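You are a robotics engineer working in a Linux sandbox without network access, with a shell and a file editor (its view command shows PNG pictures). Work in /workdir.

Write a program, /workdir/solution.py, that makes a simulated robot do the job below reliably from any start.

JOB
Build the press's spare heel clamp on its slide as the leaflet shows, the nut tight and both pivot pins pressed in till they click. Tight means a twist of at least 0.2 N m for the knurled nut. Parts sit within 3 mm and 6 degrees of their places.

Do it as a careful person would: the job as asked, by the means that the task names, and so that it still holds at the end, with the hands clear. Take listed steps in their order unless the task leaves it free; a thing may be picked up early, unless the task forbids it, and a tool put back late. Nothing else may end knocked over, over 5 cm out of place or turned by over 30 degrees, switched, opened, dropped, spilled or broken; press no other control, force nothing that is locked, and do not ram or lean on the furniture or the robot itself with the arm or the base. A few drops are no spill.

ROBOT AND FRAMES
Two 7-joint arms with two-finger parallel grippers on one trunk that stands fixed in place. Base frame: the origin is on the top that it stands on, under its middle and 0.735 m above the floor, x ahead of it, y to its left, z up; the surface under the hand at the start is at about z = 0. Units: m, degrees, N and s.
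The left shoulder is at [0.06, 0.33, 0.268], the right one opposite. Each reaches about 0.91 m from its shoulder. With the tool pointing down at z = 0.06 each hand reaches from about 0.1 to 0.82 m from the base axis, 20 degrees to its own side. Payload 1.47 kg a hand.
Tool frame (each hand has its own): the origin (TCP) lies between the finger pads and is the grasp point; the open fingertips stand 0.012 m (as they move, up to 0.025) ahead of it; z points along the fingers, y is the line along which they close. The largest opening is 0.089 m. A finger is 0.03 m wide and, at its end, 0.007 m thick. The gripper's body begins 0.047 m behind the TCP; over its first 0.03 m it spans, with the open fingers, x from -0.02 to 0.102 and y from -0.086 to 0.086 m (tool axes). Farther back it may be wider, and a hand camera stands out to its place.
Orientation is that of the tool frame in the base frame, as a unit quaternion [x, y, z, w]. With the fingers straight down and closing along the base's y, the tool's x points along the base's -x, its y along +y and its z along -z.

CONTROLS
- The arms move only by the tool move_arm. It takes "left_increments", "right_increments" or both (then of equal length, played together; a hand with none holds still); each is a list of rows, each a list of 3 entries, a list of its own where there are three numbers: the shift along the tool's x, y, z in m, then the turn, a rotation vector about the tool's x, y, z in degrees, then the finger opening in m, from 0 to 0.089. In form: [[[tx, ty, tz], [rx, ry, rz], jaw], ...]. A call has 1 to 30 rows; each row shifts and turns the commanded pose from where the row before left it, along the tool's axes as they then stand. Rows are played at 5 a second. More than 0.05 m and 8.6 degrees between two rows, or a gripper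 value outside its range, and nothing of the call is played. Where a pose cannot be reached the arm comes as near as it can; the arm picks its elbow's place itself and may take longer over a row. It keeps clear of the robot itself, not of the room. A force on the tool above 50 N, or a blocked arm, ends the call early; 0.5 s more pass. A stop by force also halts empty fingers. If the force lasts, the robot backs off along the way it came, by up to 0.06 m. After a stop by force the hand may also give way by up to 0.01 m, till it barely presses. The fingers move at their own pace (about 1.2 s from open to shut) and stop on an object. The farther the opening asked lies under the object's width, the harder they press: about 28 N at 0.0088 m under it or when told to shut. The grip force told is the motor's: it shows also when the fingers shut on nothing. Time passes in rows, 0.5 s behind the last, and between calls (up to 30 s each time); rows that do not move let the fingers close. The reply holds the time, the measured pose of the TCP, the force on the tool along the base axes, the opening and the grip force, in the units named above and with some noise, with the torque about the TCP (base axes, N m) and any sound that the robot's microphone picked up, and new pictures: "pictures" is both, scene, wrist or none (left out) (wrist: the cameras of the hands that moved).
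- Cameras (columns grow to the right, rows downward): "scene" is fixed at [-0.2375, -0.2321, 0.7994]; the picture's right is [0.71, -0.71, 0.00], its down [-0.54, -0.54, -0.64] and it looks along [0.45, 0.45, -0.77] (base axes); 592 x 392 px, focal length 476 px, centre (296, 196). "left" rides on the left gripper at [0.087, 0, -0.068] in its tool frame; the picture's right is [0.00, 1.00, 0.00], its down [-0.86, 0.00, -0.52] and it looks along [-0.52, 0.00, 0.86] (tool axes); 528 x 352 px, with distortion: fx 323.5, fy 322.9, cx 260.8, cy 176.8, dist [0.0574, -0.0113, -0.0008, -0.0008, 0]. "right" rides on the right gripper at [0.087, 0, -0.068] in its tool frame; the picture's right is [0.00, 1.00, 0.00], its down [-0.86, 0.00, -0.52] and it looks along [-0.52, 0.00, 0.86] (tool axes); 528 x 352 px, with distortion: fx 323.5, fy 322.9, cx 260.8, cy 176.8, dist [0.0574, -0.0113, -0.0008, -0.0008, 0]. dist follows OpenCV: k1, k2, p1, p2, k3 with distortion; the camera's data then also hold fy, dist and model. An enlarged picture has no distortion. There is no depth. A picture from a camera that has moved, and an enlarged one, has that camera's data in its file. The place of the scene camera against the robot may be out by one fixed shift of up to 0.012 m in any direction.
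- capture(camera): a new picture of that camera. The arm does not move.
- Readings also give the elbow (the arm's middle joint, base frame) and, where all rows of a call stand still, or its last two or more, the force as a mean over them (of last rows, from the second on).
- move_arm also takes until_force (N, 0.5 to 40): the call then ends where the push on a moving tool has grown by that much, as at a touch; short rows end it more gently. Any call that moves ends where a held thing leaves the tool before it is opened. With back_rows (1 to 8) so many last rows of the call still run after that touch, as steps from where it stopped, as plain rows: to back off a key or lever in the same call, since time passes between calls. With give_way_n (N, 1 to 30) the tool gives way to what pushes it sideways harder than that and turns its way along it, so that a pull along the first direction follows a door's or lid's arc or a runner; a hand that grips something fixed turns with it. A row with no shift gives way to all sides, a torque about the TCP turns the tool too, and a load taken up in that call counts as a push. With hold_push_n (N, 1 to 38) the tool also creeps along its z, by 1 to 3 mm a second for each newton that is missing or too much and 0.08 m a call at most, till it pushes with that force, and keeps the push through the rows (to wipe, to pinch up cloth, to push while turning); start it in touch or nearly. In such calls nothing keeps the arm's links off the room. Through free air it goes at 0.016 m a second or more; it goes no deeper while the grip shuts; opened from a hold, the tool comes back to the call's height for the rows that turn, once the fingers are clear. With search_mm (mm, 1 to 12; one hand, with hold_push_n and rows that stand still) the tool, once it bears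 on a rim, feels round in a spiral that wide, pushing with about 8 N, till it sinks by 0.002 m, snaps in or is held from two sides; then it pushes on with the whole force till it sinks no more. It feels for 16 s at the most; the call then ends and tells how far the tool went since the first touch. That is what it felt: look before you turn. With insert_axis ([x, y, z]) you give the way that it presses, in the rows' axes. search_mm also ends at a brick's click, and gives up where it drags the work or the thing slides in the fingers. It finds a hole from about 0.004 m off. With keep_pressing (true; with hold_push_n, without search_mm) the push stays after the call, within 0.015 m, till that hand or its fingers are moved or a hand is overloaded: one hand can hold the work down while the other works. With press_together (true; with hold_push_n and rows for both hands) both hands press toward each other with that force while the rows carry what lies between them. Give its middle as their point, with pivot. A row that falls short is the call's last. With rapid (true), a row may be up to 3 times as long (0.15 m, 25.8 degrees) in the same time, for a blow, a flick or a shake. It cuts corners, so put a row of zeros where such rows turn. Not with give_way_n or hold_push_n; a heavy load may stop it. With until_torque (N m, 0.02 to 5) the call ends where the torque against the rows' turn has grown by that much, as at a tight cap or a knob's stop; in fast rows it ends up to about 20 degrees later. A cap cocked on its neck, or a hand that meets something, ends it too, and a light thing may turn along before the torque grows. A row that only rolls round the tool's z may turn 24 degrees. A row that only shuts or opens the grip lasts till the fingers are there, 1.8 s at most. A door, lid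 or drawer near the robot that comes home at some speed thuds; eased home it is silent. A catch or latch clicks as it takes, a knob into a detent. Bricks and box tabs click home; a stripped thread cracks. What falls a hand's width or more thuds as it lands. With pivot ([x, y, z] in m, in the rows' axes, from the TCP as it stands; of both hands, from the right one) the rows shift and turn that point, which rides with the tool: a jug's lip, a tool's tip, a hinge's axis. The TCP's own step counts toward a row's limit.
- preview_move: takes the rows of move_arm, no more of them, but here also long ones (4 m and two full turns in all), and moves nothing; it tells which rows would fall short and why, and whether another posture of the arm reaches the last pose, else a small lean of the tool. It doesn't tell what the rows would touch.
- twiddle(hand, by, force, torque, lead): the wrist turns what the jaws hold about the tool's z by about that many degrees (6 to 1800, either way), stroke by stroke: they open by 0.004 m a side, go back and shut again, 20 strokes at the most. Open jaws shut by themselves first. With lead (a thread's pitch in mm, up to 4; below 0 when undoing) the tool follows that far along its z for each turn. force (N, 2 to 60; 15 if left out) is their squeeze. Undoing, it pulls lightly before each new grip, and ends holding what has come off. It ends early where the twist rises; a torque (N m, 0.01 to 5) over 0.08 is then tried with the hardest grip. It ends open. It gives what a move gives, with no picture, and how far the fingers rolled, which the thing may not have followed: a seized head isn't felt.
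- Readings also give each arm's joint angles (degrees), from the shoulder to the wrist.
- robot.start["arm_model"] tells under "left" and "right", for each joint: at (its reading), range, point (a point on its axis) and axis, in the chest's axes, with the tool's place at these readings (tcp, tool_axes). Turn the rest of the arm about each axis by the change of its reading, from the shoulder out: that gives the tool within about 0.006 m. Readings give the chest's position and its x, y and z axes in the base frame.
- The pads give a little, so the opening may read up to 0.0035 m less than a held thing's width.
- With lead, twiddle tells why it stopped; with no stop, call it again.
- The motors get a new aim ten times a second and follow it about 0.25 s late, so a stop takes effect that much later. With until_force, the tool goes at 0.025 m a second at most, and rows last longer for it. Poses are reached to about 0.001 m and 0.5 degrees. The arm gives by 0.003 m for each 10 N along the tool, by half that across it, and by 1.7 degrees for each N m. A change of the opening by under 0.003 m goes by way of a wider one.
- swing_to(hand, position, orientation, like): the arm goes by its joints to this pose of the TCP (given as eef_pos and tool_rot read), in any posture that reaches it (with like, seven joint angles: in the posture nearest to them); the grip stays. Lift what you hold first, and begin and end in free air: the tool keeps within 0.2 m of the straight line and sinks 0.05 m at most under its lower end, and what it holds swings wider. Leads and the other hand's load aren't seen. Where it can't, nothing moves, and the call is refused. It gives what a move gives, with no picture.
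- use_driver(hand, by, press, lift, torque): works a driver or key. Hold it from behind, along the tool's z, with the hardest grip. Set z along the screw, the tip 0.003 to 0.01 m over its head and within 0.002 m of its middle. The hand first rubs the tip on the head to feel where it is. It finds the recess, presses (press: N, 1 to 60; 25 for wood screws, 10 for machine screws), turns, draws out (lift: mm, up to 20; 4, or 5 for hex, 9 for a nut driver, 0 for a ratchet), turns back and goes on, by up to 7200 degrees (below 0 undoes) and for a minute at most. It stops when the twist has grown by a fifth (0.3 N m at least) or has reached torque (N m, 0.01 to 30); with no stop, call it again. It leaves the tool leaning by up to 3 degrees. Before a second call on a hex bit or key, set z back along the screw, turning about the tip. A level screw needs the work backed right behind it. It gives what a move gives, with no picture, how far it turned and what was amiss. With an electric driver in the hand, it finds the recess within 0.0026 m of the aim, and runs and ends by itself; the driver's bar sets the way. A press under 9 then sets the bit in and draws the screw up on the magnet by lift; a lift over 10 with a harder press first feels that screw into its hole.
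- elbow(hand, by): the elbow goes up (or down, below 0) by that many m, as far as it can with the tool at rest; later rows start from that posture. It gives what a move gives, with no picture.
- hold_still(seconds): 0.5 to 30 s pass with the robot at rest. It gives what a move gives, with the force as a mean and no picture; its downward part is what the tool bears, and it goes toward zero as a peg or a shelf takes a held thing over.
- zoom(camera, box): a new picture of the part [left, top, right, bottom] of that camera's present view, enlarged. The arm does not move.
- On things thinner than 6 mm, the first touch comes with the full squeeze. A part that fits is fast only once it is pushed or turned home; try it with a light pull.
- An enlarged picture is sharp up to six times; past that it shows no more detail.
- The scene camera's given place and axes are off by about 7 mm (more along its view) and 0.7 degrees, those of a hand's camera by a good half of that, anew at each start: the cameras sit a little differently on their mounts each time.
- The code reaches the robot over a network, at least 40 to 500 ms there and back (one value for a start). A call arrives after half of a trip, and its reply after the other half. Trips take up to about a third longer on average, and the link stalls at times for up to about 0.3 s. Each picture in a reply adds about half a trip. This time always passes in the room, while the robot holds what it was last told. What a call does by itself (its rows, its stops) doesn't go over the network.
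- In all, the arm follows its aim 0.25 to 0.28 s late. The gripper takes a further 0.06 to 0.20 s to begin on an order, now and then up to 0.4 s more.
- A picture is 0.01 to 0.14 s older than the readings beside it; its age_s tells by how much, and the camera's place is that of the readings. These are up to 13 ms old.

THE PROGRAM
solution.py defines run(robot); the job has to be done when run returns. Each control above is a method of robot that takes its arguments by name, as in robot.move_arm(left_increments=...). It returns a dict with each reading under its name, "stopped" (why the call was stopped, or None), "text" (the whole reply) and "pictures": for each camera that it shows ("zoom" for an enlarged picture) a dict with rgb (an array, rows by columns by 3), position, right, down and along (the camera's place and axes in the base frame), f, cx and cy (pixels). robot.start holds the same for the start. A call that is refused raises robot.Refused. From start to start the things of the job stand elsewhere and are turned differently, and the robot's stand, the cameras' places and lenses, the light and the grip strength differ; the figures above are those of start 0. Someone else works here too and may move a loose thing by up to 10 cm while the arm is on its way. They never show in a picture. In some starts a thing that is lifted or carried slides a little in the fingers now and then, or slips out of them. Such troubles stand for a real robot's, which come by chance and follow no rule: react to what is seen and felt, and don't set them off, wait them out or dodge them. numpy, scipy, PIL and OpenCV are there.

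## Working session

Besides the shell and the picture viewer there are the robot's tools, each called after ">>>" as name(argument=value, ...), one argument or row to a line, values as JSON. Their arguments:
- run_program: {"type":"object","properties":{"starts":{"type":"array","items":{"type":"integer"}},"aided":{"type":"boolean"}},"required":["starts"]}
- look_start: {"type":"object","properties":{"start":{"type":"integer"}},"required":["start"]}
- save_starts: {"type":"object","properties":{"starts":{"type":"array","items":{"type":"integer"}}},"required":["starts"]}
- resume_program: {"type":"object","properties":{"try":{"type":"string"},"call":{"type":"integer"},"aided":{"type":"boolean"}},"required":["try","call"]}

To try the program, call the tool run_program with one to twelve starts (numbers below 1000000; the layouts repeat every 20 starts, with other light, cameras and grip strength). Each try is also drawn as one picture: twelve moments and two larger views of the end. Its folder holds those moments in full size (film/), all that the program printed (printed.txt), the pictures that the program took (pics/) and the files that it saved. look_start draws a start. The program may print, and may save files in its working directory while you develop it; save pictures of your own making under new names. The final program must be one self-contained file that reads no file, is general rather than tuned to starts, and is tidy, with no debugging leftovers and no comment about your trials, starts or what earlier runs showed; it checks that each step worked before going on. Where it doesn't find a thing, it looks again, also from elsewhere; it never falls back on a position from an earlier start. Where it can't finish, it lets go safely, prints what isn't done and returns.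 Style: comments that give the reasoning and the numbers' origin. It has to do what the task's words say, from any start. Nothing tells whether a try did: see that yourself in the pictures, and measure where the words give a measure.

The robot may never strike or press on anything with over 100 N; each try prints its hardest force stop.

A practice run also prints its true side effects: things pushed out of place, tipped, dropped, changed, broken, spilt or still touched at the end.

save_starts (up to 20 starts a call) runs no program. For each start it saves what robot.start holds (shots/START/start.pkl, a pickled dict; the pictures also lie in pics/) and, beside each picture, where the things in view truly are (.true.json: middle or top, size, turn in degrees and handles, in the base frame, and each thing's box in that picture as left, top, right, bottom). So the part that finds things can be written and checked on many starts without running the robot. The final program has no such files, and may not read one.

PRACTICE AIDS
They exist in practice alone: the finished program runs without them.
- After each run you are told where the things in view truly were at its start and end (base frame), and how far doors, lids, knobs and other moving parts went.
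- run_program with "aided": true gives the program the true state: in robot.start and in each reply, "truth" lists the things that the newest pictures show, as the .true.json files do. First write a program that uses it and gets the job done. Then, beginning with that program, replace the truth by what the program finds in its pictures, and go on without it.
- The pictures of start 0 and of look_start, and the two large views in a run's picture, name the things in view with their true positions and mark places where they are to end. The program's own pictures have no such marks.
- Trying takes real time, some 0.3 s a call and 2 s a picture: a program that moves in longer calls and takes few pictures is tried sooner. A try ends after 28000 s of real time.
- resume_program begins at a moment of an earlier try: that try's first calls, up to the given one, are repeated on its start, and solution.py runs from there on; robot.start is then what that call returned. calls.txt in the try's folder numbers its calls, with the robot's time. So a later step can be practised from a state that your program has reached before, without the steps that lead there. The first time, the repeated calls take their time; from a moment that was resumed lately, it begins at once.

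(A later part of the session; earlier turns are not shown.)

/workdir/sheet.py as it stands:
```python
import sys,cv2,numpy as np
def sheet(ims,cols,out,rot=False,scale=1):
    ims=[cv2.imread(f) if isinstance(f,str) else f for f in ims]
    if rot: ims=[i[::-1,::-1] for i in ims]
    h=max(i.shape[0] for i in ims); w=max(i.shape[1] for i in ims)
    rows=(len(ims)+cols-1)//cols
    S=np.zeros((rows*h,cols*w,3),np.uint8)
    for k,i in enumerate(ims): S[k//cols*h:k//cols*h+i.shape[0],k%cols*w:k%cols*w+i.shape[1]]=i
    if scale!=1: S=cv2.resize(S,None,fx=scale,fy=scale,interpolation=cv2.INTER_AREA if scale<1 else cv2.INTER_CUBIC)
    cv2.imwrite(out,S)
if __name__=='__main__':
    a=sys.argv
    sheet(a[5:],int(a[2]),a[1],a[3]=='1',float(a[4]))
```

View /workdir/runs/041_start142/film.png

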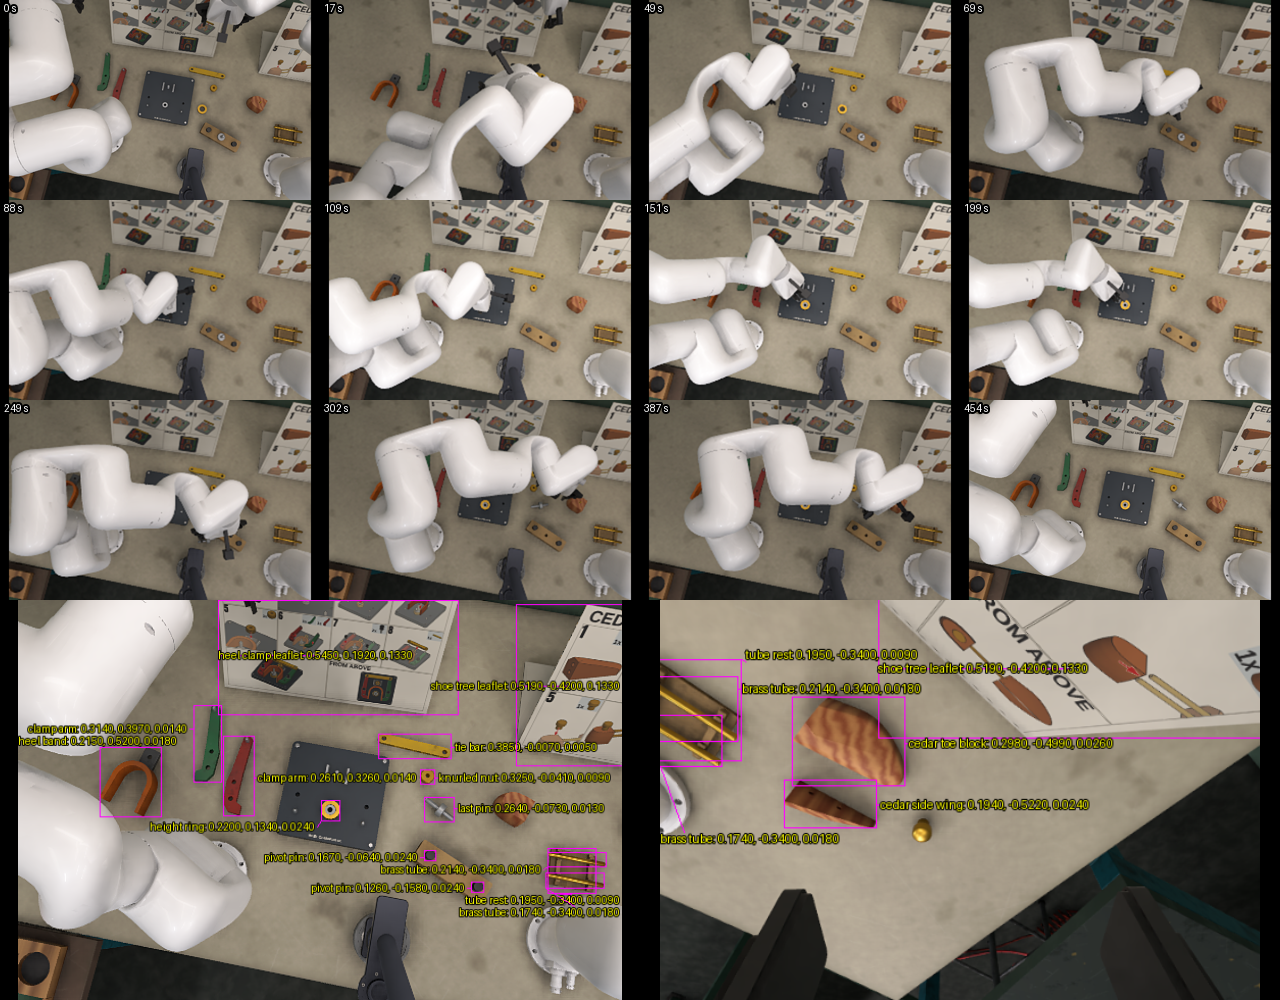

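```bash
cd /workdir && cat src/i_assembly.py
```

```text
GAPE = 14    # the jaws open this much wider than a part on the way to it
LET_GO = 7   # and only this much where room is short, as among the fitted parts
BACKED_OFF = flat(z=-70)  # from here the hand camera has the grasp in the middle of its picture
STROKE = 18  # either way; at 23 a finger's corner would meet the band
TIGHT = 0.23  # N m: the 0.2 asked for, plus twice the noise of the wrist's sensor


class Assembly(Finder):
    """Fetches the parts and fits them."""

    def __init__(self, robot):
        super().__init__(robot)
        self.failed = []   # tool poses at which the fingers did not get to the present part
        self.awkward = []  # poses of that part from which it could not be carried to its seat

    @property
    def clicks(self):
        return sum(hand.clicks for hand in self.hands)

    # -- planning

    def arms_under(self, part):
        """The red arm, the green arm or both, as far as the part sits on them."""
        return [arm for arm in self.parts if part.solid in (PIVOT_PIN, TIE_BAR) and arm.name.endswith("arm")
                and arm.seat[1, 3] * part.seat[1, 3] >= 0]

    def seat_of(self, part):
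        """The part's pose when it is home. The pins and the bar follow the play that the arms have taken up."""
        seat, arms = self.slide @ part.seat, self.arms_under(part)
        if part.solid is PIVOT_PIN:
            seat[:2, 3] = (seat[:2, 3] + self.place_of(arms[0])[:2, 3]) / 2
        if part.solid is TIE_BAR:
            a, b = (carry(self.place_of(arm), (*arm.solid.bodies[0][0], 0)) for arm in arms)
            seat = flat(*(a + b)[:2] / 2, seat[2, 3], np.degrees(np.arctan2(*(a - b)[1::-1])))
        return seat

    def tool_poses(self, hand, part, T, hold, opening):
        """(cost, tool pose), cheapest first: the tool at `hold` on the part, which is at T but for its symmetry."""
        poses = []
        for spin in range(0, 360, part.symmetry or 15):
            tool = T @ flat(yaw=spin) @ hold
            cost = hand.strain(tool) + 10 * abs(tool[2, 1]) + 2 * (1 + tool[2, 2])  # best with level jaws, from above
            wrist = carry(inv(self.slide) @ tool, (0, 0, -200))
            if cost < np.inf and (wrist[2] > 150 or wrist[1] > -260):  # to the right of that lies another job's work
                poses.append((cost, tool))
        roomy = ((cost, self.bench.clearance(tool, opening, but=[part.name]), tool)
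                 for cost, tool in cheapest_first(poses))
        return cheapest_first(itertools.islice(((cost + 4 / room, tool) for cost, room, tool in roomy if room), 6))

    def can_visit(self, hand, stops, strict):
        """Can the hand get to each (pose above, pose below) in turn?"""
        joints, corners = hand.joints, [hand.aim]
        for above, below in stops:
            way, joints = self.route(hand, joints, corners[-1], above, strict)
            if way is None or self.follow(hand, joints, hand.sweep(above, below), strict, gripper=False) is None:
                return False
            corners += way + [below, above]
        return hand.reaches(corners[1:-1])

    def choose(self, choices):
        """The cheapest of the (cost, hand, stops, ...) that can be carried out."""
        choices = cheapest_first(choices)
        for hand in dict.fromkeys(choice[1] for choice in choices):
            self.take_turn(hand)
            self.raise_elbow(hand)
            own = [choice for choice in choices if choice[1] is hand][:40]
            both_ways = ((choice[0] + 4 * (not strict), strict, choice) for choice in own for strict in (True, False))
            for _, strict, choice in cheapest_first(both_ways):
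                if self.can_visit(hand, choice[2], strict):
                    print('  choose', hand.side, round(choice[0], 2), round(choices[0][0], 2), strict, [hand.polar(s[1]).round() for s in choice[2]])  #D
                    return choice[1:]
        _dump(self)  #D
        raise Setback("neither hand can get there")

    def hover(self, part, tool):
        """From the tool's pose at the part's seat, its pose with the part just clear of its stud or hole."""
        return pose(self.slide[:3, :3] @ part.wide_berth + (0, 0, part.depth + 10)) @ tool

    def ways(self, part, grasps, stopover=None):
        """The choices for taking the part from where it lies to its seat, or else to the stopover."""
        for hand, grasp in itertools.product(self.hands, grasps):
            putter, hold = (self.other(hand), grasp.taker) if grasp.taker else (hand, grasp)
            goal = flat(z=grasp.short) @ (self.seat_of(part) if stopover is None else stopover)
            picks = self.tool_poses(hand, part, self.place_of(part), grasp.tool, grasp.width + LET_GO)
            puts = self.tool_poses(putter, part, goal, hold.tool, hold.width + LET_GO) if picks else []
            for (pick_cost, pick), (put_cost, put) in itertools.product(picks[:4], puts[:3]):
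                failures = sum(norm(T[:3, 3] - pick[:3, 3]) < 15 and abs(T[:3, 1] @ pick[:3, 1]) > 0.9
                               for T in self.failed)
                twist = abs(hand.polar(pick)[3] - putter.polar(put)[3])
                cost = pick_cost + put_cost + grasp.cost + twist / 400
                if grasp.drags and max(twist, norm(turn_of(inv(pick) @ put))) > part.symmetry / 2:
                    continue  # the bar is not swung end for end, nor joint 7 through its stop
                stops = [(pick @ BACKED_OFF, pick), (self.hover(part, put), put)][:1 if grasp.taker else 2]
                way = gliding(pick, put, 8) if grasp.drags else []
                if failures < 3 and all(self.bench.clearance(T, grasp.width, but=[part.name]) for T in way):
                    yield (cost + 0.5 * hand.parked + 3 * failures, hand, stops, grasp,
                           None if stopover is None else put @ inv(hold.tool))

    def easiest_first(self, part, poses):
        """Those of the poses from which a hand could take the part to its seat with room to spare."""
        poses = [T for T in poses
                 if all(norm(T[:3, 3] - old[:3, 3]) > 15 or norm(turn_of(inv(old) @ T)) > 25 for old in self.awkward)]
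        seating = [(cost + grasp.cost, hand, grasp, put) for hand, grasp in itertools.product(self.hands, part.grasps)
                   if poses and (poses[0] @ grasp.tool)[2, 2] < -0.4
                   for cost, put in self.tool_poses(hand, part, flat(z=grasp.short) @ self.seat_of(part), grasp.tool,
                                                    grasp.width + LET_GO)[:1]]
        priced = []
        for T in poses:
            far = norm(T[:3, 3] - self.place_of(part)[:3, 3]) / 300
            ways = ((cost + more + far, T, hand, [(pick @ BACKED_OFF, pick), (self.hover(part, put), put)])
                    for cost, hand, grasp, put in cheapest_first(seating)[:6]
                    for more, pick in self.tool_poses(hand, part, T, grasp.tool, grasp.width + GAPE))
            priced += cheapest_first(ways)[:1]
        priced = cheapest_first(priced)[:40]
        yield from itertools.islice((T for _, T, hand, stops in priced if self.can_visit(hand, stops, False)), 8)
        yield from (T for _, T, _, _ in priced[:8])  # these may be barred only by where the other hand stands now

    def free_spots(self, part):
        """Poses in which the part could be laid on the bench beside the slide."""
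        lies = part.lies[-1 if tilt_of(self.place_of(part)) > 45 and not part.symmetry else 0][::4]
        poses = [self.slide @ flat(x, y) @ flat(*-carry(lie, part.middle)[:2]) @ lie
                 for x, y, lie in itertools.product((-20, 40, 100), (-210, -150, 150, 210, 270, 330), lies)]
        return [T for T in poses if not self.bench.touches(carry(T, part.solid.points), but=[part.name], berth=25)]

    def dragged_spots(self, part):
        """Poses to which the part could be dragged, no further right than it lies or the free spots go."""
        now = self.place_of(part)
        limit = min(-210, (inv(self.slide) @ now)[1, 3]) - 1
        poses = [self.slide @ flat(*shift) @ inv(self.slide) @ now
                 for distance in (40, 80, 130) for shift in arc(0, 0, distance, 0, 330, 12)]
        poses = [T for T in poses if now[2, 3] < 1 and (inv(self.slide) @ T)[1, 3] > limit
                 and not self.bench.touches(carry(T, part.solid.points), but=[part.name])]
        # What it touches already does not bar its way: it is to be dragged off that.
        touched = [name for name in self.bench.things if self.bench.touches(carry(now, part.solid.points), only=[name])]
        return [T for T in poses if not any(self.bench.touches(carry(on_way, part.solid.points), [part.name] + touched)
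                                            for on_way in gliding(now, T, 8))]

    def plan(self, part):
        """The hand, its stops, the grasp, and a stopover if the part is not to be carried straight to its seat."""
        lifting = [grasp for grasp in (*part.grasps, *part.spare_grasps) if not grasp.drags]
        dragging = [grasp for grasp in part.spare_grasps if grasp.drags]

        def options():
            now, dowel = self.place_of(part), carry(self.slide, (-14, np.copysign(66, part.seat[1, 3]), 18))
            if dragging and norm(carry(now @ inv(self.seat_of(part)), dowel) - dowel) < 3:
                yield dragging, self.seat_of(part)  # an arm that has swung round on its dowel is swung back
            yield part.grasps, None
            self.awkward.append(now)
            if dragging:
                yield from ((dragging, T) for T in self.easiest_first(part, self.dragged_spots(part)))
            on_edge = part.symmetry and abs(now[2, 1]) > 0.7
            attitude = toppling(part.solid, np.copysign(90, now[2, 1])) if on_edge else flat()
            yield from ((lifting, T @ attitude) for T in self.easiest_first(part, self.free_spots(part)))

        for grasps, stopover in options():
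            with contextlib.suppress(Setback):
                if stopover is not None: print('  stopover', xyy(stopover), grasps is dragging)  #D
                return self.choose(self.ways(part, grasps, stopover))
        raise Setback("neither hand can get hold of it")

    # -- taking a part

    def approach(self, part):
        """Brings an open hand over the part and has a close look. Returns the plan, made to fit what it sees."""
        for _ in range(5):
            hand, [(above, pick), *_], grasp, stopover = self.plan(part)
            if hand.mount_error is None:
                self.calibrate(hand)
                print('  cal', hand.side, xyy(self.slide), hand.mount_error[:3, 3], turn_of(hand.mount_error))  #D
                continue
            roomy = self.bench.clearance(pick, grasp.width + GAPE, but=[part.name]) >= 3
            before, hand.jaw = self.place_of(part), grasp.width + (GAPE if roomy else LET_GO)
            self.travel(hand, above)
            if not self.sight(part, hand.look(part.box(before, 20))) and not self.sight(part, hand.look()):
                raise Setback("it is not where it was")
            pick = part.offset(before, self.place_of(part)) @ pick
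            stayed = part.is_near(before, self.place_of(part), 12, 8)
            if stayed and self.bench.clearance(pick, hand.jaw, but=[part.name]):
                return hand, pick, grasp, stopover
        raise Setback("it does not stay put")

    def pick(self, hand, pick, grasp):
        """Goes down to the pose `pick` and takes hold of the part there."""
        opened = hand.jaw
        self.failed.append(pick)
        hand.line(pick @ flat(z=-35), 12)
        hand.line(pick, 4, until_force=6)
        trouble = "the fingers did not get down to it"
        if (inv(pick) @ hand.T)[2, 3] > -3:
            hand.grip(opened if grasp.presses else 0)
            hand.held = inv(hand.T) @ pick @ inv(grasp.tool)
            hand.held[1, 3] = inv(grasp.tool)[1, 3]  # the jaws centre the part
            print('  grip', _NOW[0], hand.width.round(1), hand.reply[hand.side + '_finger_force'], 'miss', (inv(pick) @ hand.T)[:3, 3], hand.force)  #D
            if grasp.presses or abs(hand.width - grasp.width) < 3.5:
                self.failed.pop()
                return
            trouble = "the fingers did not shut on it"
        hand.grip(opened)
        hand.line(pick @ BACKED_OFF, 12)
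        raise Setback(trouble)

    def see_held(self, hand, part):
        """Looks how the part lies in the jaws now. Returns whether it has slid much."""
        expected, pads = hand.T @ hand.held, hand.T @ flat(z=18)
        view = hand.look(part.box(expected, 12))
        score, T = refine(part.solid, expected, view, IN_JAWS, pads)
        if score < 0.75:
            print('  held first', round(score, 2))  #D
            slid = [pads @ pose((x, 0, z), (0, turn, 0)) @ inv(pads) @ expected
                    for x, z, turn in itertools.product((0, -7, 7, -14, 14), (0, 7), (0, -12, 12, -24, 24))]
            fits = [fit(part.solid, start, [view], (5, 4, 3, 2, 1), IN_JAWS, pads) for start in slid]
            rough = max(fits, key=lambda fitted: support(part.solid, fitted, view))
            score, T = best_first([(score, T), refine(part.solid, rough, view, IN_JAWS, pads)])[0]
        print('  held', view.k, round(score, 2), (inv(pads) @ T @ inv(expected) @ pads)[:3, 3], turn_of(inv(pads) @ T @ inv(expected) @ pads), hand.width.round(1)); _mark(view, part.name, T)  #D
        if score < 0.5:
            raise Setback("it does not lie in the fingers as it should")
        hand.held = inv(hand.T) @ T
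        return not part.is_near(expected, T, 4, 3)

    def hand_over(self, giver, part, grasp):
        """Passes the part to the other hand, the two tools level and facing each other. Returns that hand."""
        taker, load = self.other(giver), carry(giver.held, part.solid.points[::3])
        facing = downward(yaw=-np.copysign(90, giver.shoulder[1])) @ pose(turn=(0, 90, 0)) @ flat(z=-20)
        self.raise_elbow(taker)
        taker.jaw = grasp.taker.width + GAPE
        for strict, y, (x, z) in itertools.product((True, False), (0, -130), ((330, 200), (450, 200), (400, 380))):
            if self.try_travel(giver, flat(x, y, z) @ facing, strict, load):
                self.see_held(giver, part)
                take = giver.T @ giver.held @ grasp.taker.tool
                if self.try_travel(taker, take @ BACKED_OFF, strict):
                    self.pick(taker, take, grasp.taker)
                    self.let_go(giver, grasp.width)
                    return taker
        raise Setback("the hands have no room to pass it over")

    # -- seating it

    def bring(self, hand, part, grasp):
        """Carries the part to just above its seat. Returns its pose at the seat, turned as suits the hand."""
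        short = flat(z=grasp.short + 2)  # the last 2 need no guiding, should it have slid in the jaws
        poses = self.tool_poses(hand, part, short @ self.seat_of(part), inv(hand.held), grasp.width + LET_GO)
        poses = cheapest_first((cost + norm(turn_of(inv(hand.aim) @ T)) / 100, inv(short) @ T) for cost, T in poses)
        for strict, (_, home) in itertools.product((True, False), poses):
            if self.try_travel(hand, self.hover(part, home), strict, carry(hand.held, part.solid.points[::3])):
                return home @ hand.held
        _dump(self, held=hand.held)  #D
        raise Setback("there is no free way to its seat")

    def insert(self, hand, part, grasp):
        """Lowers the part onto its stud or into its hole, feeling for the way in if it lands on the rim."""
        rest = max(part.proud, grasp.short)
        for spiral in (3, 3, 4, 4, 5):
            seat = self.bring(hand, part, grasp)
            if self.see_held(hand, part):
                continue
            home = seat @ inv(hand.held)
            if not hand.line(flat(z=part.depth + 3) @ home, 3, until_force=5):
                hand.line(flat(z=rest - 2) @ home, 1.5, until_force=5)
            print('  down', hand.T[:3, 3] - home[:3, 3], hand.force)  #D
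            if rest + 2.5 < hand.T[2, 3] - home[2, 3] < part.depth - 4:  # past the rim, and only caught on the way down
                hand.rise(home[2, 3] + rest - 2 - hand.aim[2, 3], 1, until_force=7)
                print('  again', hand.T[:3, 3] - home[:3, 3], hand.force)  #D
            if rest + part.falls < hand.T[2, 3] - home[2, 3] < part.depth + 3:
                hand.play([hand.aim] * 3, hold_push_n=10, search_mm=spiral, insert_axis=(-hand.aim[2, :3]).tolist())
                print('  search', hand.T[:3, 3] - home[:3, 3], hand.force, short(hand.reply)[40:])  #D
            if hand.T[2, 3] - home[2, 3] < rest + part.falls:
                return
            hand.rise(home[2, 3] + part.depth + 10 - hand.aim[2, 3], 3)
        raise Setback("it does not go onto its seat")

    def let_go(self, hand, width):
        hand.grip(width + LET_GO)
        hand.line(hand.aim @ flat(z=-20), 5)
        hand.line(hand.aim @ flat(z=-50), 15)

    def check(self, hand, part, camera_shift=np.eye(4)):
        """Makes sure by a picture that the part is at its seat, but for its play. Returns its height above it."""
        seat = self.slide @ part.seat
        view, others = hand.look(part.box(seat, 15)), self.bench.around(part.name, seat)
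        view.camera = camera_shift @ view.camera
        # One picture cannot tell a shift from a rise: parts on a bolt's axis are free in height, the others sideways.
        freedom = (0.4, 0.4, 6, 0.5, 0.5, 1) if part.proud else (4, 4, 0.1, 0.1, 0.1, 4)
        score, T = best_first(refine(part.solid, flat(z=z) @ seat, view, freedom, others=others)
                              for z in {0, part.proud})[0]
        miss = inv(seat) @ T
        print('  check', view.k, part.name, round(score, 2), xyy(miss)); _mark(view, part.name, T)  #D
        if score < 0.55 or norm(miss[:2, 3]) > (5 if part.truing else 3) or (part.symmetry and abs(yaw_of(miss)) > 5):
            raise Setback("it does not sit in its place")
        self.bench.things[part.name] = (part.solid, T)
        return miss[2, 3]

    def put_on(self, part):
        """One attempt at fetching the part and setting it on its seat."""
        hand, pick, grasp, stopover = self.approach(part)
        self.pick(hand, pick, grasp)
        del self.bench.things[part.name]
        spot = pick @ inv(grasp.tool)  # where it is set down again unless it gets seated
        try:
            if grasp.drags:
                self.drag(hand, grasp, stopover)
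            else:
                hand.rise(12 - part.solid.bounds[0][2], 5)
            if grasp.taker:
                hand = self.hand_over(hand, part, grasp)
            if stopover is not None:
                spot = stopover
                raise Setback("it lay awkwardly and had to be moved first")
            self.insert(hand, part, grasp)
        except (Setback, self.robot.Refused):
            if not grasp.drags:
                self.set_down(hand, part, spot)
            raise
        finally:
            part.last_seen = hand.T[:3, 3]
        self.let_go(hand, grasp.width)
        self.check(hand, part)

    def drag(self, hand, grasp, T):
        """Slides the part to the pose T without lifting it."""
        way = gliding(hand.aim, T @ inv(hand.held), 25)
        with contextlib.suppress(Setback, self.robot.Refused):
            if grasp.presses:
                hand.play([hand.aim] * 5 + way, hold_push_n=6)
                hand.rise(10)
            else:
                hand.play(way, until_force=12)
        self.let_go(hand, grasp.width)

    def set_down(self, hand, part, T):
        """Sets the part, if it is still held, down at the pose T or, with no way there, on whatever lies below."""
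        with contextlib.suppress(Setback):
            self.take_turn(hand)
            hand.grip(0)
        if hand.width < 3:
            return
        tool = T @ inv(hand.held)
        with contextlib.suppress(Setback):
            self.travel(hand, flat(z=30 - part.solid.bounds[0][2]) @ tool, carry(hand.held, part.solid.points[::3]))
        with contextlib.suppress(Setback):
            hand.rise(tool[2, 3] - 2 - hand.aim[2, 3], 2, until_force=4)
            if part.is_pin and tilt_of(T) < 10 and hand.T[2, 3] > tool[2, 3] + 10:
                hand.play([hand.aim] * 3, hold_push_n=8, search_mm=4, insert_axis=(-hand.aim[2, :3]).tolist())
        self.let_go(hand, hand.width)

    def true_up(self, part):
        """Brings a flat part to the middle of its play.

        The band's legs leave the arms' hooks only 1.3 to spare, and the arms can swing the bar by over 3."""
        bias = 0  # of the hand against the camera, learnt from what a move has left over
        for go in range(5):
            if self.inspect([part]):
                break
            now = self.place_of(part)
            seat = part.offset(now, self.slide @ part.seat) @ now
            aside = ((now - seat) @ part.truing[-1].tips)[:3, 3] @ self.slide[:3, 1]
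            if abs(aside) < (0.9 if part.solid is BAND else 1.5) or (go >= 3 and part.is_near(now, seat, 2.5, 5)):
                return
            bias += 0.6 * aside * (go > 0)
            print('  true', part.name, aside.round(1))  #D
            with contextlib.suppress(Setback):
                goal = pose(-bias * self.slide[:3, 1]) @ seat
                hand, [(above, pick), _], grasp, goal = self.choose(self.ways(part, part.truing, goal))
                hand.jaw = grasp.width + LET_GO
                self.travel(hand, above)
                self.pick(hand, pick, grasp)
                self.drag(hand, grasp, goal)
        raise Setback("it does not sit in its place")

    # -- the nut and the pivot pins

    def tighten(self, part):
        """Runs the nut down and tightens it. The band's wall leaves the fingers room for short strokes only.

        The pads are long enough to stay at one height while the nut sinks between them."""
        seat, grasp, choices = self.seat_of(part), part.grasps[0], []
        for hand, spin in itertools.product(self.hands, (0, 180)):
            tool = seat @ flat(yaw=spin) @ grasp.tool
            cost = max(hand.strain(tool @ flat(yaw=angle)) for angle in (-STROKE, 0, STROKE)) + 2 * hand.parked
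            if cost < np.inf:
                choices.append((cost, hand, [(flat(z=40) @ tool, tool)]))
        hand, [(above, middle)] = self.choose(choices)
        opened = hand.jaw = grasp.width + LET_GO
        self.travel(hand, above)
        if hand.line(middle, 3, until_force=6):
            hand.line(above, 8)
            raise Setback("the fingers met something on the way to it")
        quick, slow = ([middle @ flat(yaw=angle) for angle in np.linspace(-STROKE, STROKE, rows)] for rows in (3, 16))
        tight = False
        for strokes in [64] + [8] * 8:  # a stroke takes it down by a tenth of the 1.25 pitch, and it has 8 to go
            for _ in range(strokes // 4):  # with a light grip, about 10 N, which slips harmlessly once the nut is down
                hand.play(quick[:1] + (quick + quick[::-1]) * 4, [opened] + ([23] * 3 + [opened] * 3) * 4)
            hand.grip(0)  # the hardest grip slips at a twist of about 0.4; the stop guards the thread
            hand.play(slow[1:], until_torque=0.4)
            hand.grip(opened)
            hand.line(quick[0], 5)
            tight = hand.holds_twist(2 * STROKE, TIGHT)
            print('  tight', tight, _NOW[0], hand.reply['stopped'], hand.reply['fingers rolled'], hand.T[:3, 3] - middle[:3, 3])  #D
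            hand.line(middle if tight else quick[0], 5)
            if tight:
                break
        self.let_go(hand, grasp.width)
        if not tight:
            raise Stuck("the nut is still loose after twice the turns that it needs")
        if self.check(hand, part) > 0.6 * part.proud:
            raise Setback("it has got tight without running down")

    def press(self, part, clicks):
        """Presses a pivot pin with the shut fingertips, no harder than it takes to raise the count of clicks."""
        head, choices = self.seat_of(part) @ flat(z=part.solid.bounds[1][2]), []
        for hand, pitch in itertools.product(self.hands, (0, -10, 10, -20, 20)):
            # A pitched fingertip bears with its lower corner.
            hold = downward() @ pose(turn=(0, pitch, 0)) @ flat(12 * np.sign(pitch), 0, -fingertip(0))
            for cost, tool in self.tool_poses(hand, part, head, hold, 0)[:3]:
                stops = [(flat(z=part.proud + 15) @ tool, tool)]
                choices.append((cost + abs(pitch) / 5 + 2 * hand.parked, hand, stops))
        hand, [(above, home)] = self.choose(choices)
        hand.jaw = 0
        self.travel(hand, above)
        hand.grip(0)
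        for force in (12, 19, 26):  # a stop overshoots by up to 20 N, so this stays under the robot's own limit of 50
            if not hand.line(flat(z=part.proud + 4) @ home, 2, until_force=6):
                hand.line(flat(z=-12) @ home, 0.7, until_force=force)
            print('  press', force, hand.T[:3, 3] - home[:3, 3], hand.force, short(hand.reply)[:40])  #D
            hand.line(above, 4)
            if self.clicks > clicks:
                break
        hand.jaw = 30
        hand.line(hand.aim @ flat(z=-40), 15)
        self.check(hand, part)
        if self.clicks == clicks:
            raise Setback("it does not click")

    # -- the whole job

    def find_again(self, part):
        """Locates the part, unless it lies untouched where it was seen. Returns whether it is on its seat."""
        if part.last_seen is not None or self.place_of(part) is None:
            self.locate(part)
        play = itertools.product([0], (-2, 0, 2) if part.symmetry else [0], np.arange(0, part.proud + 1, 2))
        return any(part.is_near(self.place_of(part), pose(self.slide[:3, :3] @ shift) @ self.seat_of(part), 2.5, 3.5)
                   for shift in play)

    def fit_part(self, part):
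        """One step of the leaflet, tried again after setbacks till the same one keeps coming back."""
        if self.bench.touches(carry(self.seat_of(part), part.solid.points), only=["left base", "right base"]):
            raise Stuck(f"the robot's own base stands where the {part.name} has to go")
        self.failed, self.awkward, troubles, begun, clicks = [], [], [], False, self.clicks
        while all(troubles.count(trouble) < 5 for trouble in troubles):
            try:
                if not begun and not self.find_again(part):
                    # Till it is pinned, a knock can swing an arm away from its hole; pinning it moves it a little.
                    for arm in self.inspect(self.arms_under(part)):
                        if part.solid is PIVOT_PIN:
                            self.fit_part(arm)
                    part.last_seen = self.place_of(part)[:3, 3]
                    self.put_on(part)
                begun = part.proud > 0  # once on its thread or in its catch, a part is not fetched again
                if part.truing:
                    self.true_up(part)
                if part.solid is NUT:
                    self.tighten(part)
                if part.solid is PIVOT_PIN:
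                    self.press(part, clicks)
                return
            except (Setback, self.robot.Refused) as trouble:
                print(f"{part.name}: {trouble}")
                troubles.append(str(trouble)[:30])  # its kind, without any figures that follow
                print('SETBACK', _NOW[0], part.last_seen)  #D
        raise Stuck(f"the {part.name} could not be fitted")

    def inspect(self, parts):
        """Looks over the clamp, from a second side where needed. Returns those of the parts not seen in place."""
        doubtful = list(parts)
        hands = [hand for hand in self.hands if hand.mount_error is not None]
        for twist in (None, 70, -70):
            if doubtful:
                hand, view = self.look_at(carry(self.slide, (20, 0, 30)), 290, hands, 15 * bool(twist), twist, span=125)
                # Measured against the slide in the same view, the parts' places are free of the arm's own errors.
                _, slide = refine(SLIDE, self.slide, view, (3, 3, 1, 0.1, 0.1, 1), others=self.bench.around("slide"))
                print('  slide', view.k, round(_, 2), xyy(inv(self.slide) @ slide)); _mark(view, 'slide', slide)  #D
            for part in list(doubtful):
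                with contextlib.suppress(Setback):
                    self.check(hand, part, self.slide @ inv(slide))
                    doubtful.remove(part)
        return doubtful

    def stand_clear(self):
        for hand in self.hands:
            with contextlib.suppress(Setback, self.robot.Refused):
                if self.slide is not None and not hand.parked:
                    self.park(hand)
```

```bash
cd /workdir && cat dev.py | head -60; grep -v "zoom\|preview" runs/041_start142/trace.txt | sed -n 18,75p | cut -c1-260
```

```text
import pickle,json,time,glob,sys
from types import SimpleNamespace
for f in sorted(glob.glob('/workdir/src/[a-y]_*.py')): exec(compile(open(f).read(),f,'exec'))
from sheet import sheet
np.set_printoptions(suppress=True,linewidth=200,precision=2)
def xyy(T): return f'({T[0,3]:.1f},{T[1,3]:.1f},{T[2,3]:.1f},{yaw_of(T):.1f}'+(f',tilt{tilt_of(T):.0f})' if tilt_of(T)>2 else ')')
def overlay(view,items,im=None):
    im=view.rgb[...,::-1].copy() if im is None else im
    for S,T in items:
        f=match_edges(S,T,view,.6)
        if f is None: continue
        for p,g in zip(f.pixels,(f.contrast>0)&(abs(f.offsets)<max(.8,.35*f.scale))): cv2.circle(im,tuple(((p-.5)*16).astype(int)),14,(0,255,0) if g else (255,0,255),-1,cv2.LINE_AA,4)
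    return im
def truth(i):
    T={}
    for c in ('scene','left','right'):
        for t in json.load(open(f'/workdir/shots/{i%20}/pics/000_{c}.true.json'))['things']: T[(t['name'],tuple(t['centre']))]=t
    return list(T.values())
def load(run,start=''):
    L=pickle.load(open(glob.glob(f'/workdir/runs/{run:03d}_start{start if start!="" else "*"}/log.pkl')[0],'rb')); V=[]
    for l in L:
        l['pic']['rgb']=cv2.imdecode(l['pic']['rgb'],1); v=View(l['pic'],None if l['mount'] is None or np.allclose(l['mount'],np.eye(4)) else l['mount'],l['tool'],l['width']); v.l=l; v.k=len(V); V.append(v)
    return V
SOL={p.name:p.solid for p in clamp_parts()}; SOL['slide']=SLIDE; SOL['pin block']=PIN_BLOCK
def show(run,start,ks=None,cols=3,scale=1,out='/workdir/pics/a.png',plain=False):
    V=load(run,start); ims=[]
    for k in (range(len(V)) if ks is None else ks):
        v=V[k]; im=overlay(v,[] if plain else [(SOL[n],T) for n,T in v.l.get('items',[])])
        cv2.putText(im,f"{k%len(V)} {v.l['who'][-1]} t{v.l['t']:.0f}",(4,14),0,.5,(255,255,0),1); ims.append(im)
    sheet(ims,cols,out,scale=scale)
def index(run,start): print(' '.join(f"{k}:{v.l['who'][-1]}@{v.l['t']:.0f}" for k,v in enumerate(load(run,start))))
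def crop(v,S,T,at,h,k=None):
    p=v.project(np.array(at,float)); s=v.scale(np.array(at,float)); r=h*s; k=176/r
    M=np.array([[k,0,264-k*p[0]+.5*k-.5],[0,k,176-k*p[1]+.5*k-.5]]); im=cv2.warpAffine(v.rgb[...,::-1],M,(528,352),flags=cv2.INTER_CUBIC); im=np.clip(im*1.5,0,255).astype(np.uint8)
    pts,_=S.edges(carry(inv(T),v.eye))
    for q in v.project(carry(T,pts)): cv2.circle(im,tuple((((q-p)*k+(264,176)-.5)*16).astype(int)),12,(0,255,0),-1,cv2.LINE_AA,4)
    return im
def _mark(*a): pass
def _dump(*a,**k): pass
_NOW=[0]
def state(run,start,k=0):
    s=pickle.load(open(f'/workdir/runs/{run:03d}_start{start}/states.pkl','rb'))[k]
    w=Assembly(SimpleNamespace(start=pickle.load(open(f'/workdir/shots/{start%20}/start.pkl','rb'))))
    w.slide=s['slide']; S=dict(SOL,leaflet=LEAFLET,wall=WALLS,**{p.name:p.solid for p in w.parts})
    for n,T in s['things'].items():
        if n in S: w.bench.things[n]=(S[n],T)
    for h,d in zip(w.hands,s['hands']): h.__dict__.update(d)
    return w,s
39 t73.5 l play<line<pick {'until_force': 6} p[235.6  -8.4  25.9] F[0.5, 0.5, 1.0] M[0.0, -0.02, -0.01] w50.0 q[ 37   8  24 148  -8  25  13] 
40 t75.6 l play<grip<pick  p[235.1  -8.5  26. ] F[0.4, 0.5, 0.2] M[-0.01, -0.01, 0.01] w34.9 q[ 37   8  24 148  -8  25  13] 
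41 t76.9 l play<line<rise  p[235.5  -8.   36.5] F[-0.3, -0.1, -0.1] M[0.02, 0.02, -0.01] w34.9 q[ 36   6  25 148  -6  27  11] 
43 t80.5 l play<try_travel<bring  p[220.2 136.1  61.5] F[-0.5, -0.9, -0.6] M[-0.02, -0.03, 0.01] w34.9 q[ 38 -25  16 172  13  33 -18] 
45 t82.2 l play<line<insert {'until_force': 5} p[219.2 135.   54.8] F[-0.6, 0.5, -0.4] M[-0.01, 0.01, -0.01] w34.9 q[ 38 -23  16 172  13  30 -18] 
46 t83.8 l play<line<insert {'until_force': 5} p[219.8 134.6  51.9] F[-0.5, -0.4, 0.2] M[0.01, 0.03, 0.01] w34.9 q[ 38 -22  17 172  13  29 -18] stopped in row 4 (left hand): the force on the tool changed by as much as was asked
47 t87.8 l play<insert<_insert2 {'hold_push_n': 10, 'search_mm': 3} p[219.6 135.5  43.5] F[0.5, 0.4, 1.7] M[-0.03, 0.0, 0.0] w34.9 q[ 38 -21  16 174  14  26 -19] the left tool went since the first touch: [-0.0005, 0.0015, -0.0085] | stopped in row 3 (left hand
48 t89.1 l play<grip<let_go  p[219.7 135.3  43.4] F[0.2, 0.3, -0.2] M[0.01, -0.02, 0.04] w41.9 q[ 38 -20  16 174  14  26 -19] 
49 t90.6 l play<line<let_go  p[220.1 136.1  63.8] F[0.0, 0.4, 0.2] M[0.0, 0.03, 0.04] w41.9 q[ 38 -27  16 173  14  32 -19] 
50 t92.1 l play<line<let_go  p[219.4 136.7 114. ] F[0.6, -0.4, -0.1] M[0.01, 0.02, -0.01] w41.9 q[ 38 -38  14 170  12  47 -19] 
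54 t95.9 l play<try_travel<<genexpr>  p[137.1 -78.6 137.2] F[-0.4, 0.5, -0.6] M[-0.05, -0.04, 0.0] w23.8 q[ 43 -10  37 145   8  33   6] 
56 t97.8 l play<line<pick  p[134.9 -83.6 106.5] F[-1.1, 0.8, -0.1] M[0.0, 0.0, 0.01] w23.8 q[ 41  -4  40 146   0  27  14] 
57 t100.5 l play<line<pick {'until_force': 6} p[136.7 -91.1  68.8] F[-0.1, -0.1, -0.4] M[0.0, 0.0, 0.02] w23.8 q[ 41   5  38 146 -15  21  25] 
58 t102.0 l play<grip<pick  p[136.7 -90.9  68.8] F[-0.2, -0.4, -0.1] M[0.03, -0.04, 0.01] w9.6 q[ 41   5  38 146 -15  21  25] 
59 t104.4 l play<line<rise  p[135.8 -91.5 105.1] F[0.2, -0.1, -1.2] M[0.0, 0.02, -0.01] w9.6 q[ 40  -2  40 145  -2  27  16] 
61 t109.0 l play<try_travel<bring  p[219.6 135.9  99.9] F[0.0, -1.5, -1.4] M[-0.02, -0.01, -0.01] w9.6 q[ 44 -40   4 176  15  38 -54] 
64 t113.3 l play<try_travel<bring  p[227.9 154.4 103.5] F[0.1, -0.2, -0.2] M[-0.01, 0.01, 0.0] w9.6 q[ 45 -42  -8 176   9  42 -74] 
67 t118.5 l play<try_travel<bring  p[240.8 170.9  98.7] F[0.1, -0.1, -0.1] M[0.01, -0.02, 0.01] w9.6 q[  50  -37  -36  172   12   44 -109] 
69 t120.0 l play<line<insert {'until_force': 5} p[241.1 170.3  91.8] F[0.8, 0.7, -1.1] M[-0.02, 0.0, -0.03] w9.6 q[  51  -35  -37  172   12   43 -110] 
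70 t122.9 l play<line<insert {'until_force': 5} p[241.9 170.1  80.1] F[-1.2, -0.4, 1.1] M[0.0, 0.04, -0.01] w9.6 q[  53  -32  -39  173   14   40 -112] stopped in row 11 (left hand): the force on the tool changed by as much as was asked
71 t124.4 l play<line<rise {'until_force': 7} p[241.7 170.3  80.1] F[-0.8, 0.8, 0.6] M[-0.01, 0.02, -0.02] w9.6 q[  53  -32  -39  173   14   40 -112] stopped in row 4 (left hand): the force on the tool changed by as much as was asked
72 t141.7 l play<insert<_insert2 {'hold_push_n': 10, 'search_mm': 4} p[243.8 173.1  79.6] F[-2.3, 2.1, 7.1] M[-0.03, 0.19, -0.06] w9.6 q[  53  -32  -40  172   14   40 -114] the left tool went since the first touch: [0.002, 0.0028, -0.0004]
73 t144.0 l play<line<rise  p[242.9 173.1  99.8] F[0.2, -0.3, -0.9] M[0.02, 0.0, 0.01] w9.6 q[  49  -37  -36  172   11   45 -110] 
75 t147.0 l play<try_travel<bring  p[241.6 170.2  98. ] F[0.7, -0.2, -1.5] M[0.0, 0.0, 0.0] w9.6 q[  50  -37  -35  172   12   44 -109] 
77 t148.7 l play<line<insert {'until_force': 5} p[242.3 171.   92. ] F[-0.4, 0.4, 0.2] M[0.02, 0.0, -0.02] w9.6 q[  50  -35  -35  172   12   42 -109] 
78 t151.5 l play<line<insert {'until_force': 5} p[242.5 171.7  79.9] F[0.8, 0.5, 0.4] M[-0.01, 0.02, -0.01] w9.6 q[  52  -33  -37  173   13   40 -111] stopped in row 10 (left hand): the force on the tool changed by as much as was asked
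79 t153.0 l play<line<rise {'until_force': 7} p[242.7 170.8  80.1] F[0.1, -0.1, 0.9] M[-0.03, 0.0, -0.02] w9.6 q[  52  -32  -37  173   13   40 -111] stopped in row 4 (left hand): the force on the tool changed by as much as was asked
80 t170.1 l play<insert<_insert2 {'hold_push_n': 10, 'search_mm': 4} p[248.4 173.2  78. ] F[-1.3, 1.7, 9.0] M[-0.1, 0.18, -0.04] w9.6 q[  53  -30  -39  172   14   39 -114] the left tool went since the first touch: [0.0047, 0.002, -0.0019]
81 t172.6 l play<line<rise  p[246.5 172.8  99.3] F[-0.4, 0.1, -0.6] M[-0.02, -0.02, 0.01] w9.6 q[  50  -36  -35  171   11   45 -110] 
83 t175.6 l play<try_travel<bring  p[240.5 172.2  99.3] F[0.0, 0.1, -1.5] M[-0.01, 0.01, 0.01] w9.6 q[  48  -37  -34  172   11   45 -108] 
85 t177.3 l play<line<insert {'until_force': 5} p[243.  172.8  93.8] F[0.0, 0.6, 0.3] M[-0.01, -0.02, -0.01] w9.6 q[  50  -35  -34  172   11   44 -110] 
86 t180.7 l play<line<insert {'until_force': 5} p[242.5 172.3  78.1] F[-1.1, 0.4, 0.6] M[0.01, 0.02, 0.0] w9.6 q[  52  -32  -37  172   13   40 -112] stopped in row 13 (left hand): the force on the tool changed by as much as was asked
87 t182.3 l play<line<rise {'until_force': 7} p[242.  172.2  78. ] F[-0.3, -0.3, -0.1] M[-0.03, 0.05, -0.02] w9.6 q[  52  -32  -37  172   13   40 -113] stopped in row 5 (left hand): the force on the tool changed by as much as was asked
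88 t199.4 l play<insert<_insert2 {'hold_push_n': 10, 'search_mm': 5} p[236.8 176.   76.2] F[1.6, -1.8, 7.5] M[-0.19, 0.0, 0.04] w9.6 q[  50  -34  -36  175   12   39 -112] the left tool went since the first touch: [-0.0057, 0.0038, -0.0019]
89 t201.9 l play<line<rise  p[234.1 176.   99.3] F[-0.1, 0.4, -0.6] M[0.03, 0.0, 0.01] w9.6 q[  46  -40  -32  174   10   46 -107] 
90 t202.9 l play<grip<set_down  p[234.  176.   99.1] F[0.2, -0.2, -0.7] M[0.03, 0.0, 0.04] w9.6 q[  46  -40  -32  174   10   46 -107] 
92 t207.9 l play<try_travel<<genexpr>  p[120.4 -49.2 122.3] F[-0.5, 0.6, -1.3] M[0.01, -0.03, -0.05] w9.6 q[ 50 -20  42 165  27   6  -4] 
93 t212.6 l play<line<rise {'until_force': 4} p[121.3 -50.1  86.3] F[0.1, -0.6, 0.3] M[0.0, 0.02, 0.0] w9.6 q[ 37 -11  54 166  21  -5   1] stopped in row 20 (left hand): the force on the tool changed by as much as was asked
94 t233.5 l play<set_down<put_on {'hold_push_n': 8, 'search_mm': 4} p[120.6 -50.9  56.2] F[-0.6, 1.4, 2.8] M[-0.04, 0.01, 0.0] w9.6 q[-12 -10 101 166   9 -14  13] the left tool went since the first touch: [-0.0016, 0.0003, -0.03] | stopped in row 3 (left hand)
95 t234.7 l play<grip<let_go  p[120.6 -50.8  56.1] F[0.1, -0.6, -0.2] M[0.0, -0.04, 0.0] w16.6 q[-12 -10 101 166   9 -14  13] 
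96 t236.4 l play<line<let_go  p[116.4 -42.4  73.7] F[0.4, -0.1, -0.3] M[0.0, 0.0, 0.02] w16.6 q[ 23 -11  70 168  18 -10   6] 
97 t237.9 l play<line<let_go  p[107.7 -20.6 118.2] F[-0.4, 0.8, 0.2] M[0.02, 0.03, -0.03] w16.6 q[ 56 -27  40 171  26   6   2] 
99 t239.9 l play<try_travel<look_at  p[109.9 -44.  228.7] F[0.8, -0.4, 1.1] M[0.01, 0.05, 0.0] w16.6 q[ 56 -33  25 149  19  46 -12] 
100 t241.8 l play<grip<look_at  p[109.6 -44.  228.5] F[-0.3, -0.3, 0.1] M[-0.04, -0.02, -0.02] w88.7 q[ 56 -33  25 149  19  46 -12] 
103 t245.1 l play<try_travel<look_at  p[122.1 -45.2 148. ] F[-0.5, -0.5, -0.2] M[0.03, -0.03, 0.02] w88.7 q[ 55 -22  28 156  20  29 -14] 
106 t249.3 l play<try_travel<look_at  p[128.2 -48.1 147.1] F[-0.3, -0.2, -0.2] M[0.0, 0.06, -0.01] w88.7 q[  66  -10    6  143   23   49 -103] 
111 t265.4 l play<try_travel<<genexpr>  p[140.2 -29.  111.7] F[-0.4, -0.6, -0.4] M[0.0, 0.02, 0.0] w19.5 q[  66  -12    6  153   28   35 -107] 
113 t267.3 l play<line<pick  p[134.7 -35.   78.1] F[0.2, -0.4, 0.3] M[0.01, -0.01, -0.01] w18.4 q[  68   -5    7  153   32   28 -109] 
114 t269.8 l play<line<pick {'until_force': 6} p[128.2 -42.5  44.8] F[0.4, -0.3, -0.2] M[-0.02, 0.0, -0.01] w18.4 q[  69    2    9  152   38   21 -114] 
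115 t271.1 l play<grip<pick  p[128.4 -42.4  44.8] F[0.5, 0.2, 0.0] M[-0.05, -0.02, 0.02] w12.0 q[  69    2    9  152   39   22 -115] 
116 t273.4 l play<line<rise  p[127.5 -41.1  80.1] F[0.2, 0.2, 0.2] M[0.02, -0.01, -0.01] w12.0 q[  68   -5    8  153   32   28 -108] 
117 t274.4 l play<grip<set_down  p[127.2 -40.9  79.9] F[0.2, -0.5, -0.5] M[0.02, -0.02, 0.02] w12.0 q[  68   -5    8  153   32   28 -108] 
119 t277.5 l play<try_travel<<genexpr>  p[262.3 -78.1 100.9] F[1.0, 0.2, -1.6] M[0.01, -0.04, -0.02] w12.0 q[ 58   8   6 130  -1  42 -97] 
120 t284.3 l play<line<rise {'until_force': 4} p[262.3 -77.7  46.9] F[0.8, 0.3, -0.6] M[0.0, 0.0, 0.02] w12.0 q[ 61  15   2 132  -1  33 -98] stopped in row 29 (left hand): the force on the tool changed by as much as was asked
121 t285.9 l play<grip<let_go  p[263.2 -77.3  46.6] F[0.0, 0.1, -0.6] M[0.02, -0.03, 0.0] w19.3 q[ 61  15   2 132  -1  33 -98] 
122 t287.6 l play<line<let_go  p[261.6 -78.1  67.4] F[0.6, -0.1, -0.6] M[0.04, 0.02, -0.01] w19.3 q[ 61  12   2 131  -1  36 -98] 
123 t289.2 l play<line<let_go  p[262.6 -78.7 115.7] F[-0.3, -0.1, -0.6] M[0.01, -0.01, 0.03] w19.3 q[ 60   6   3 129   0  44 -98] 
125 t292.1 l play<try_travel<look_at  p[252.6 -97.9 230.3] F[-0.8, 0.0, -0.3] M[0.0, 0.0, -0.01] w19.3 q[ 58  -6   2 126  18  53 -70] 
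```

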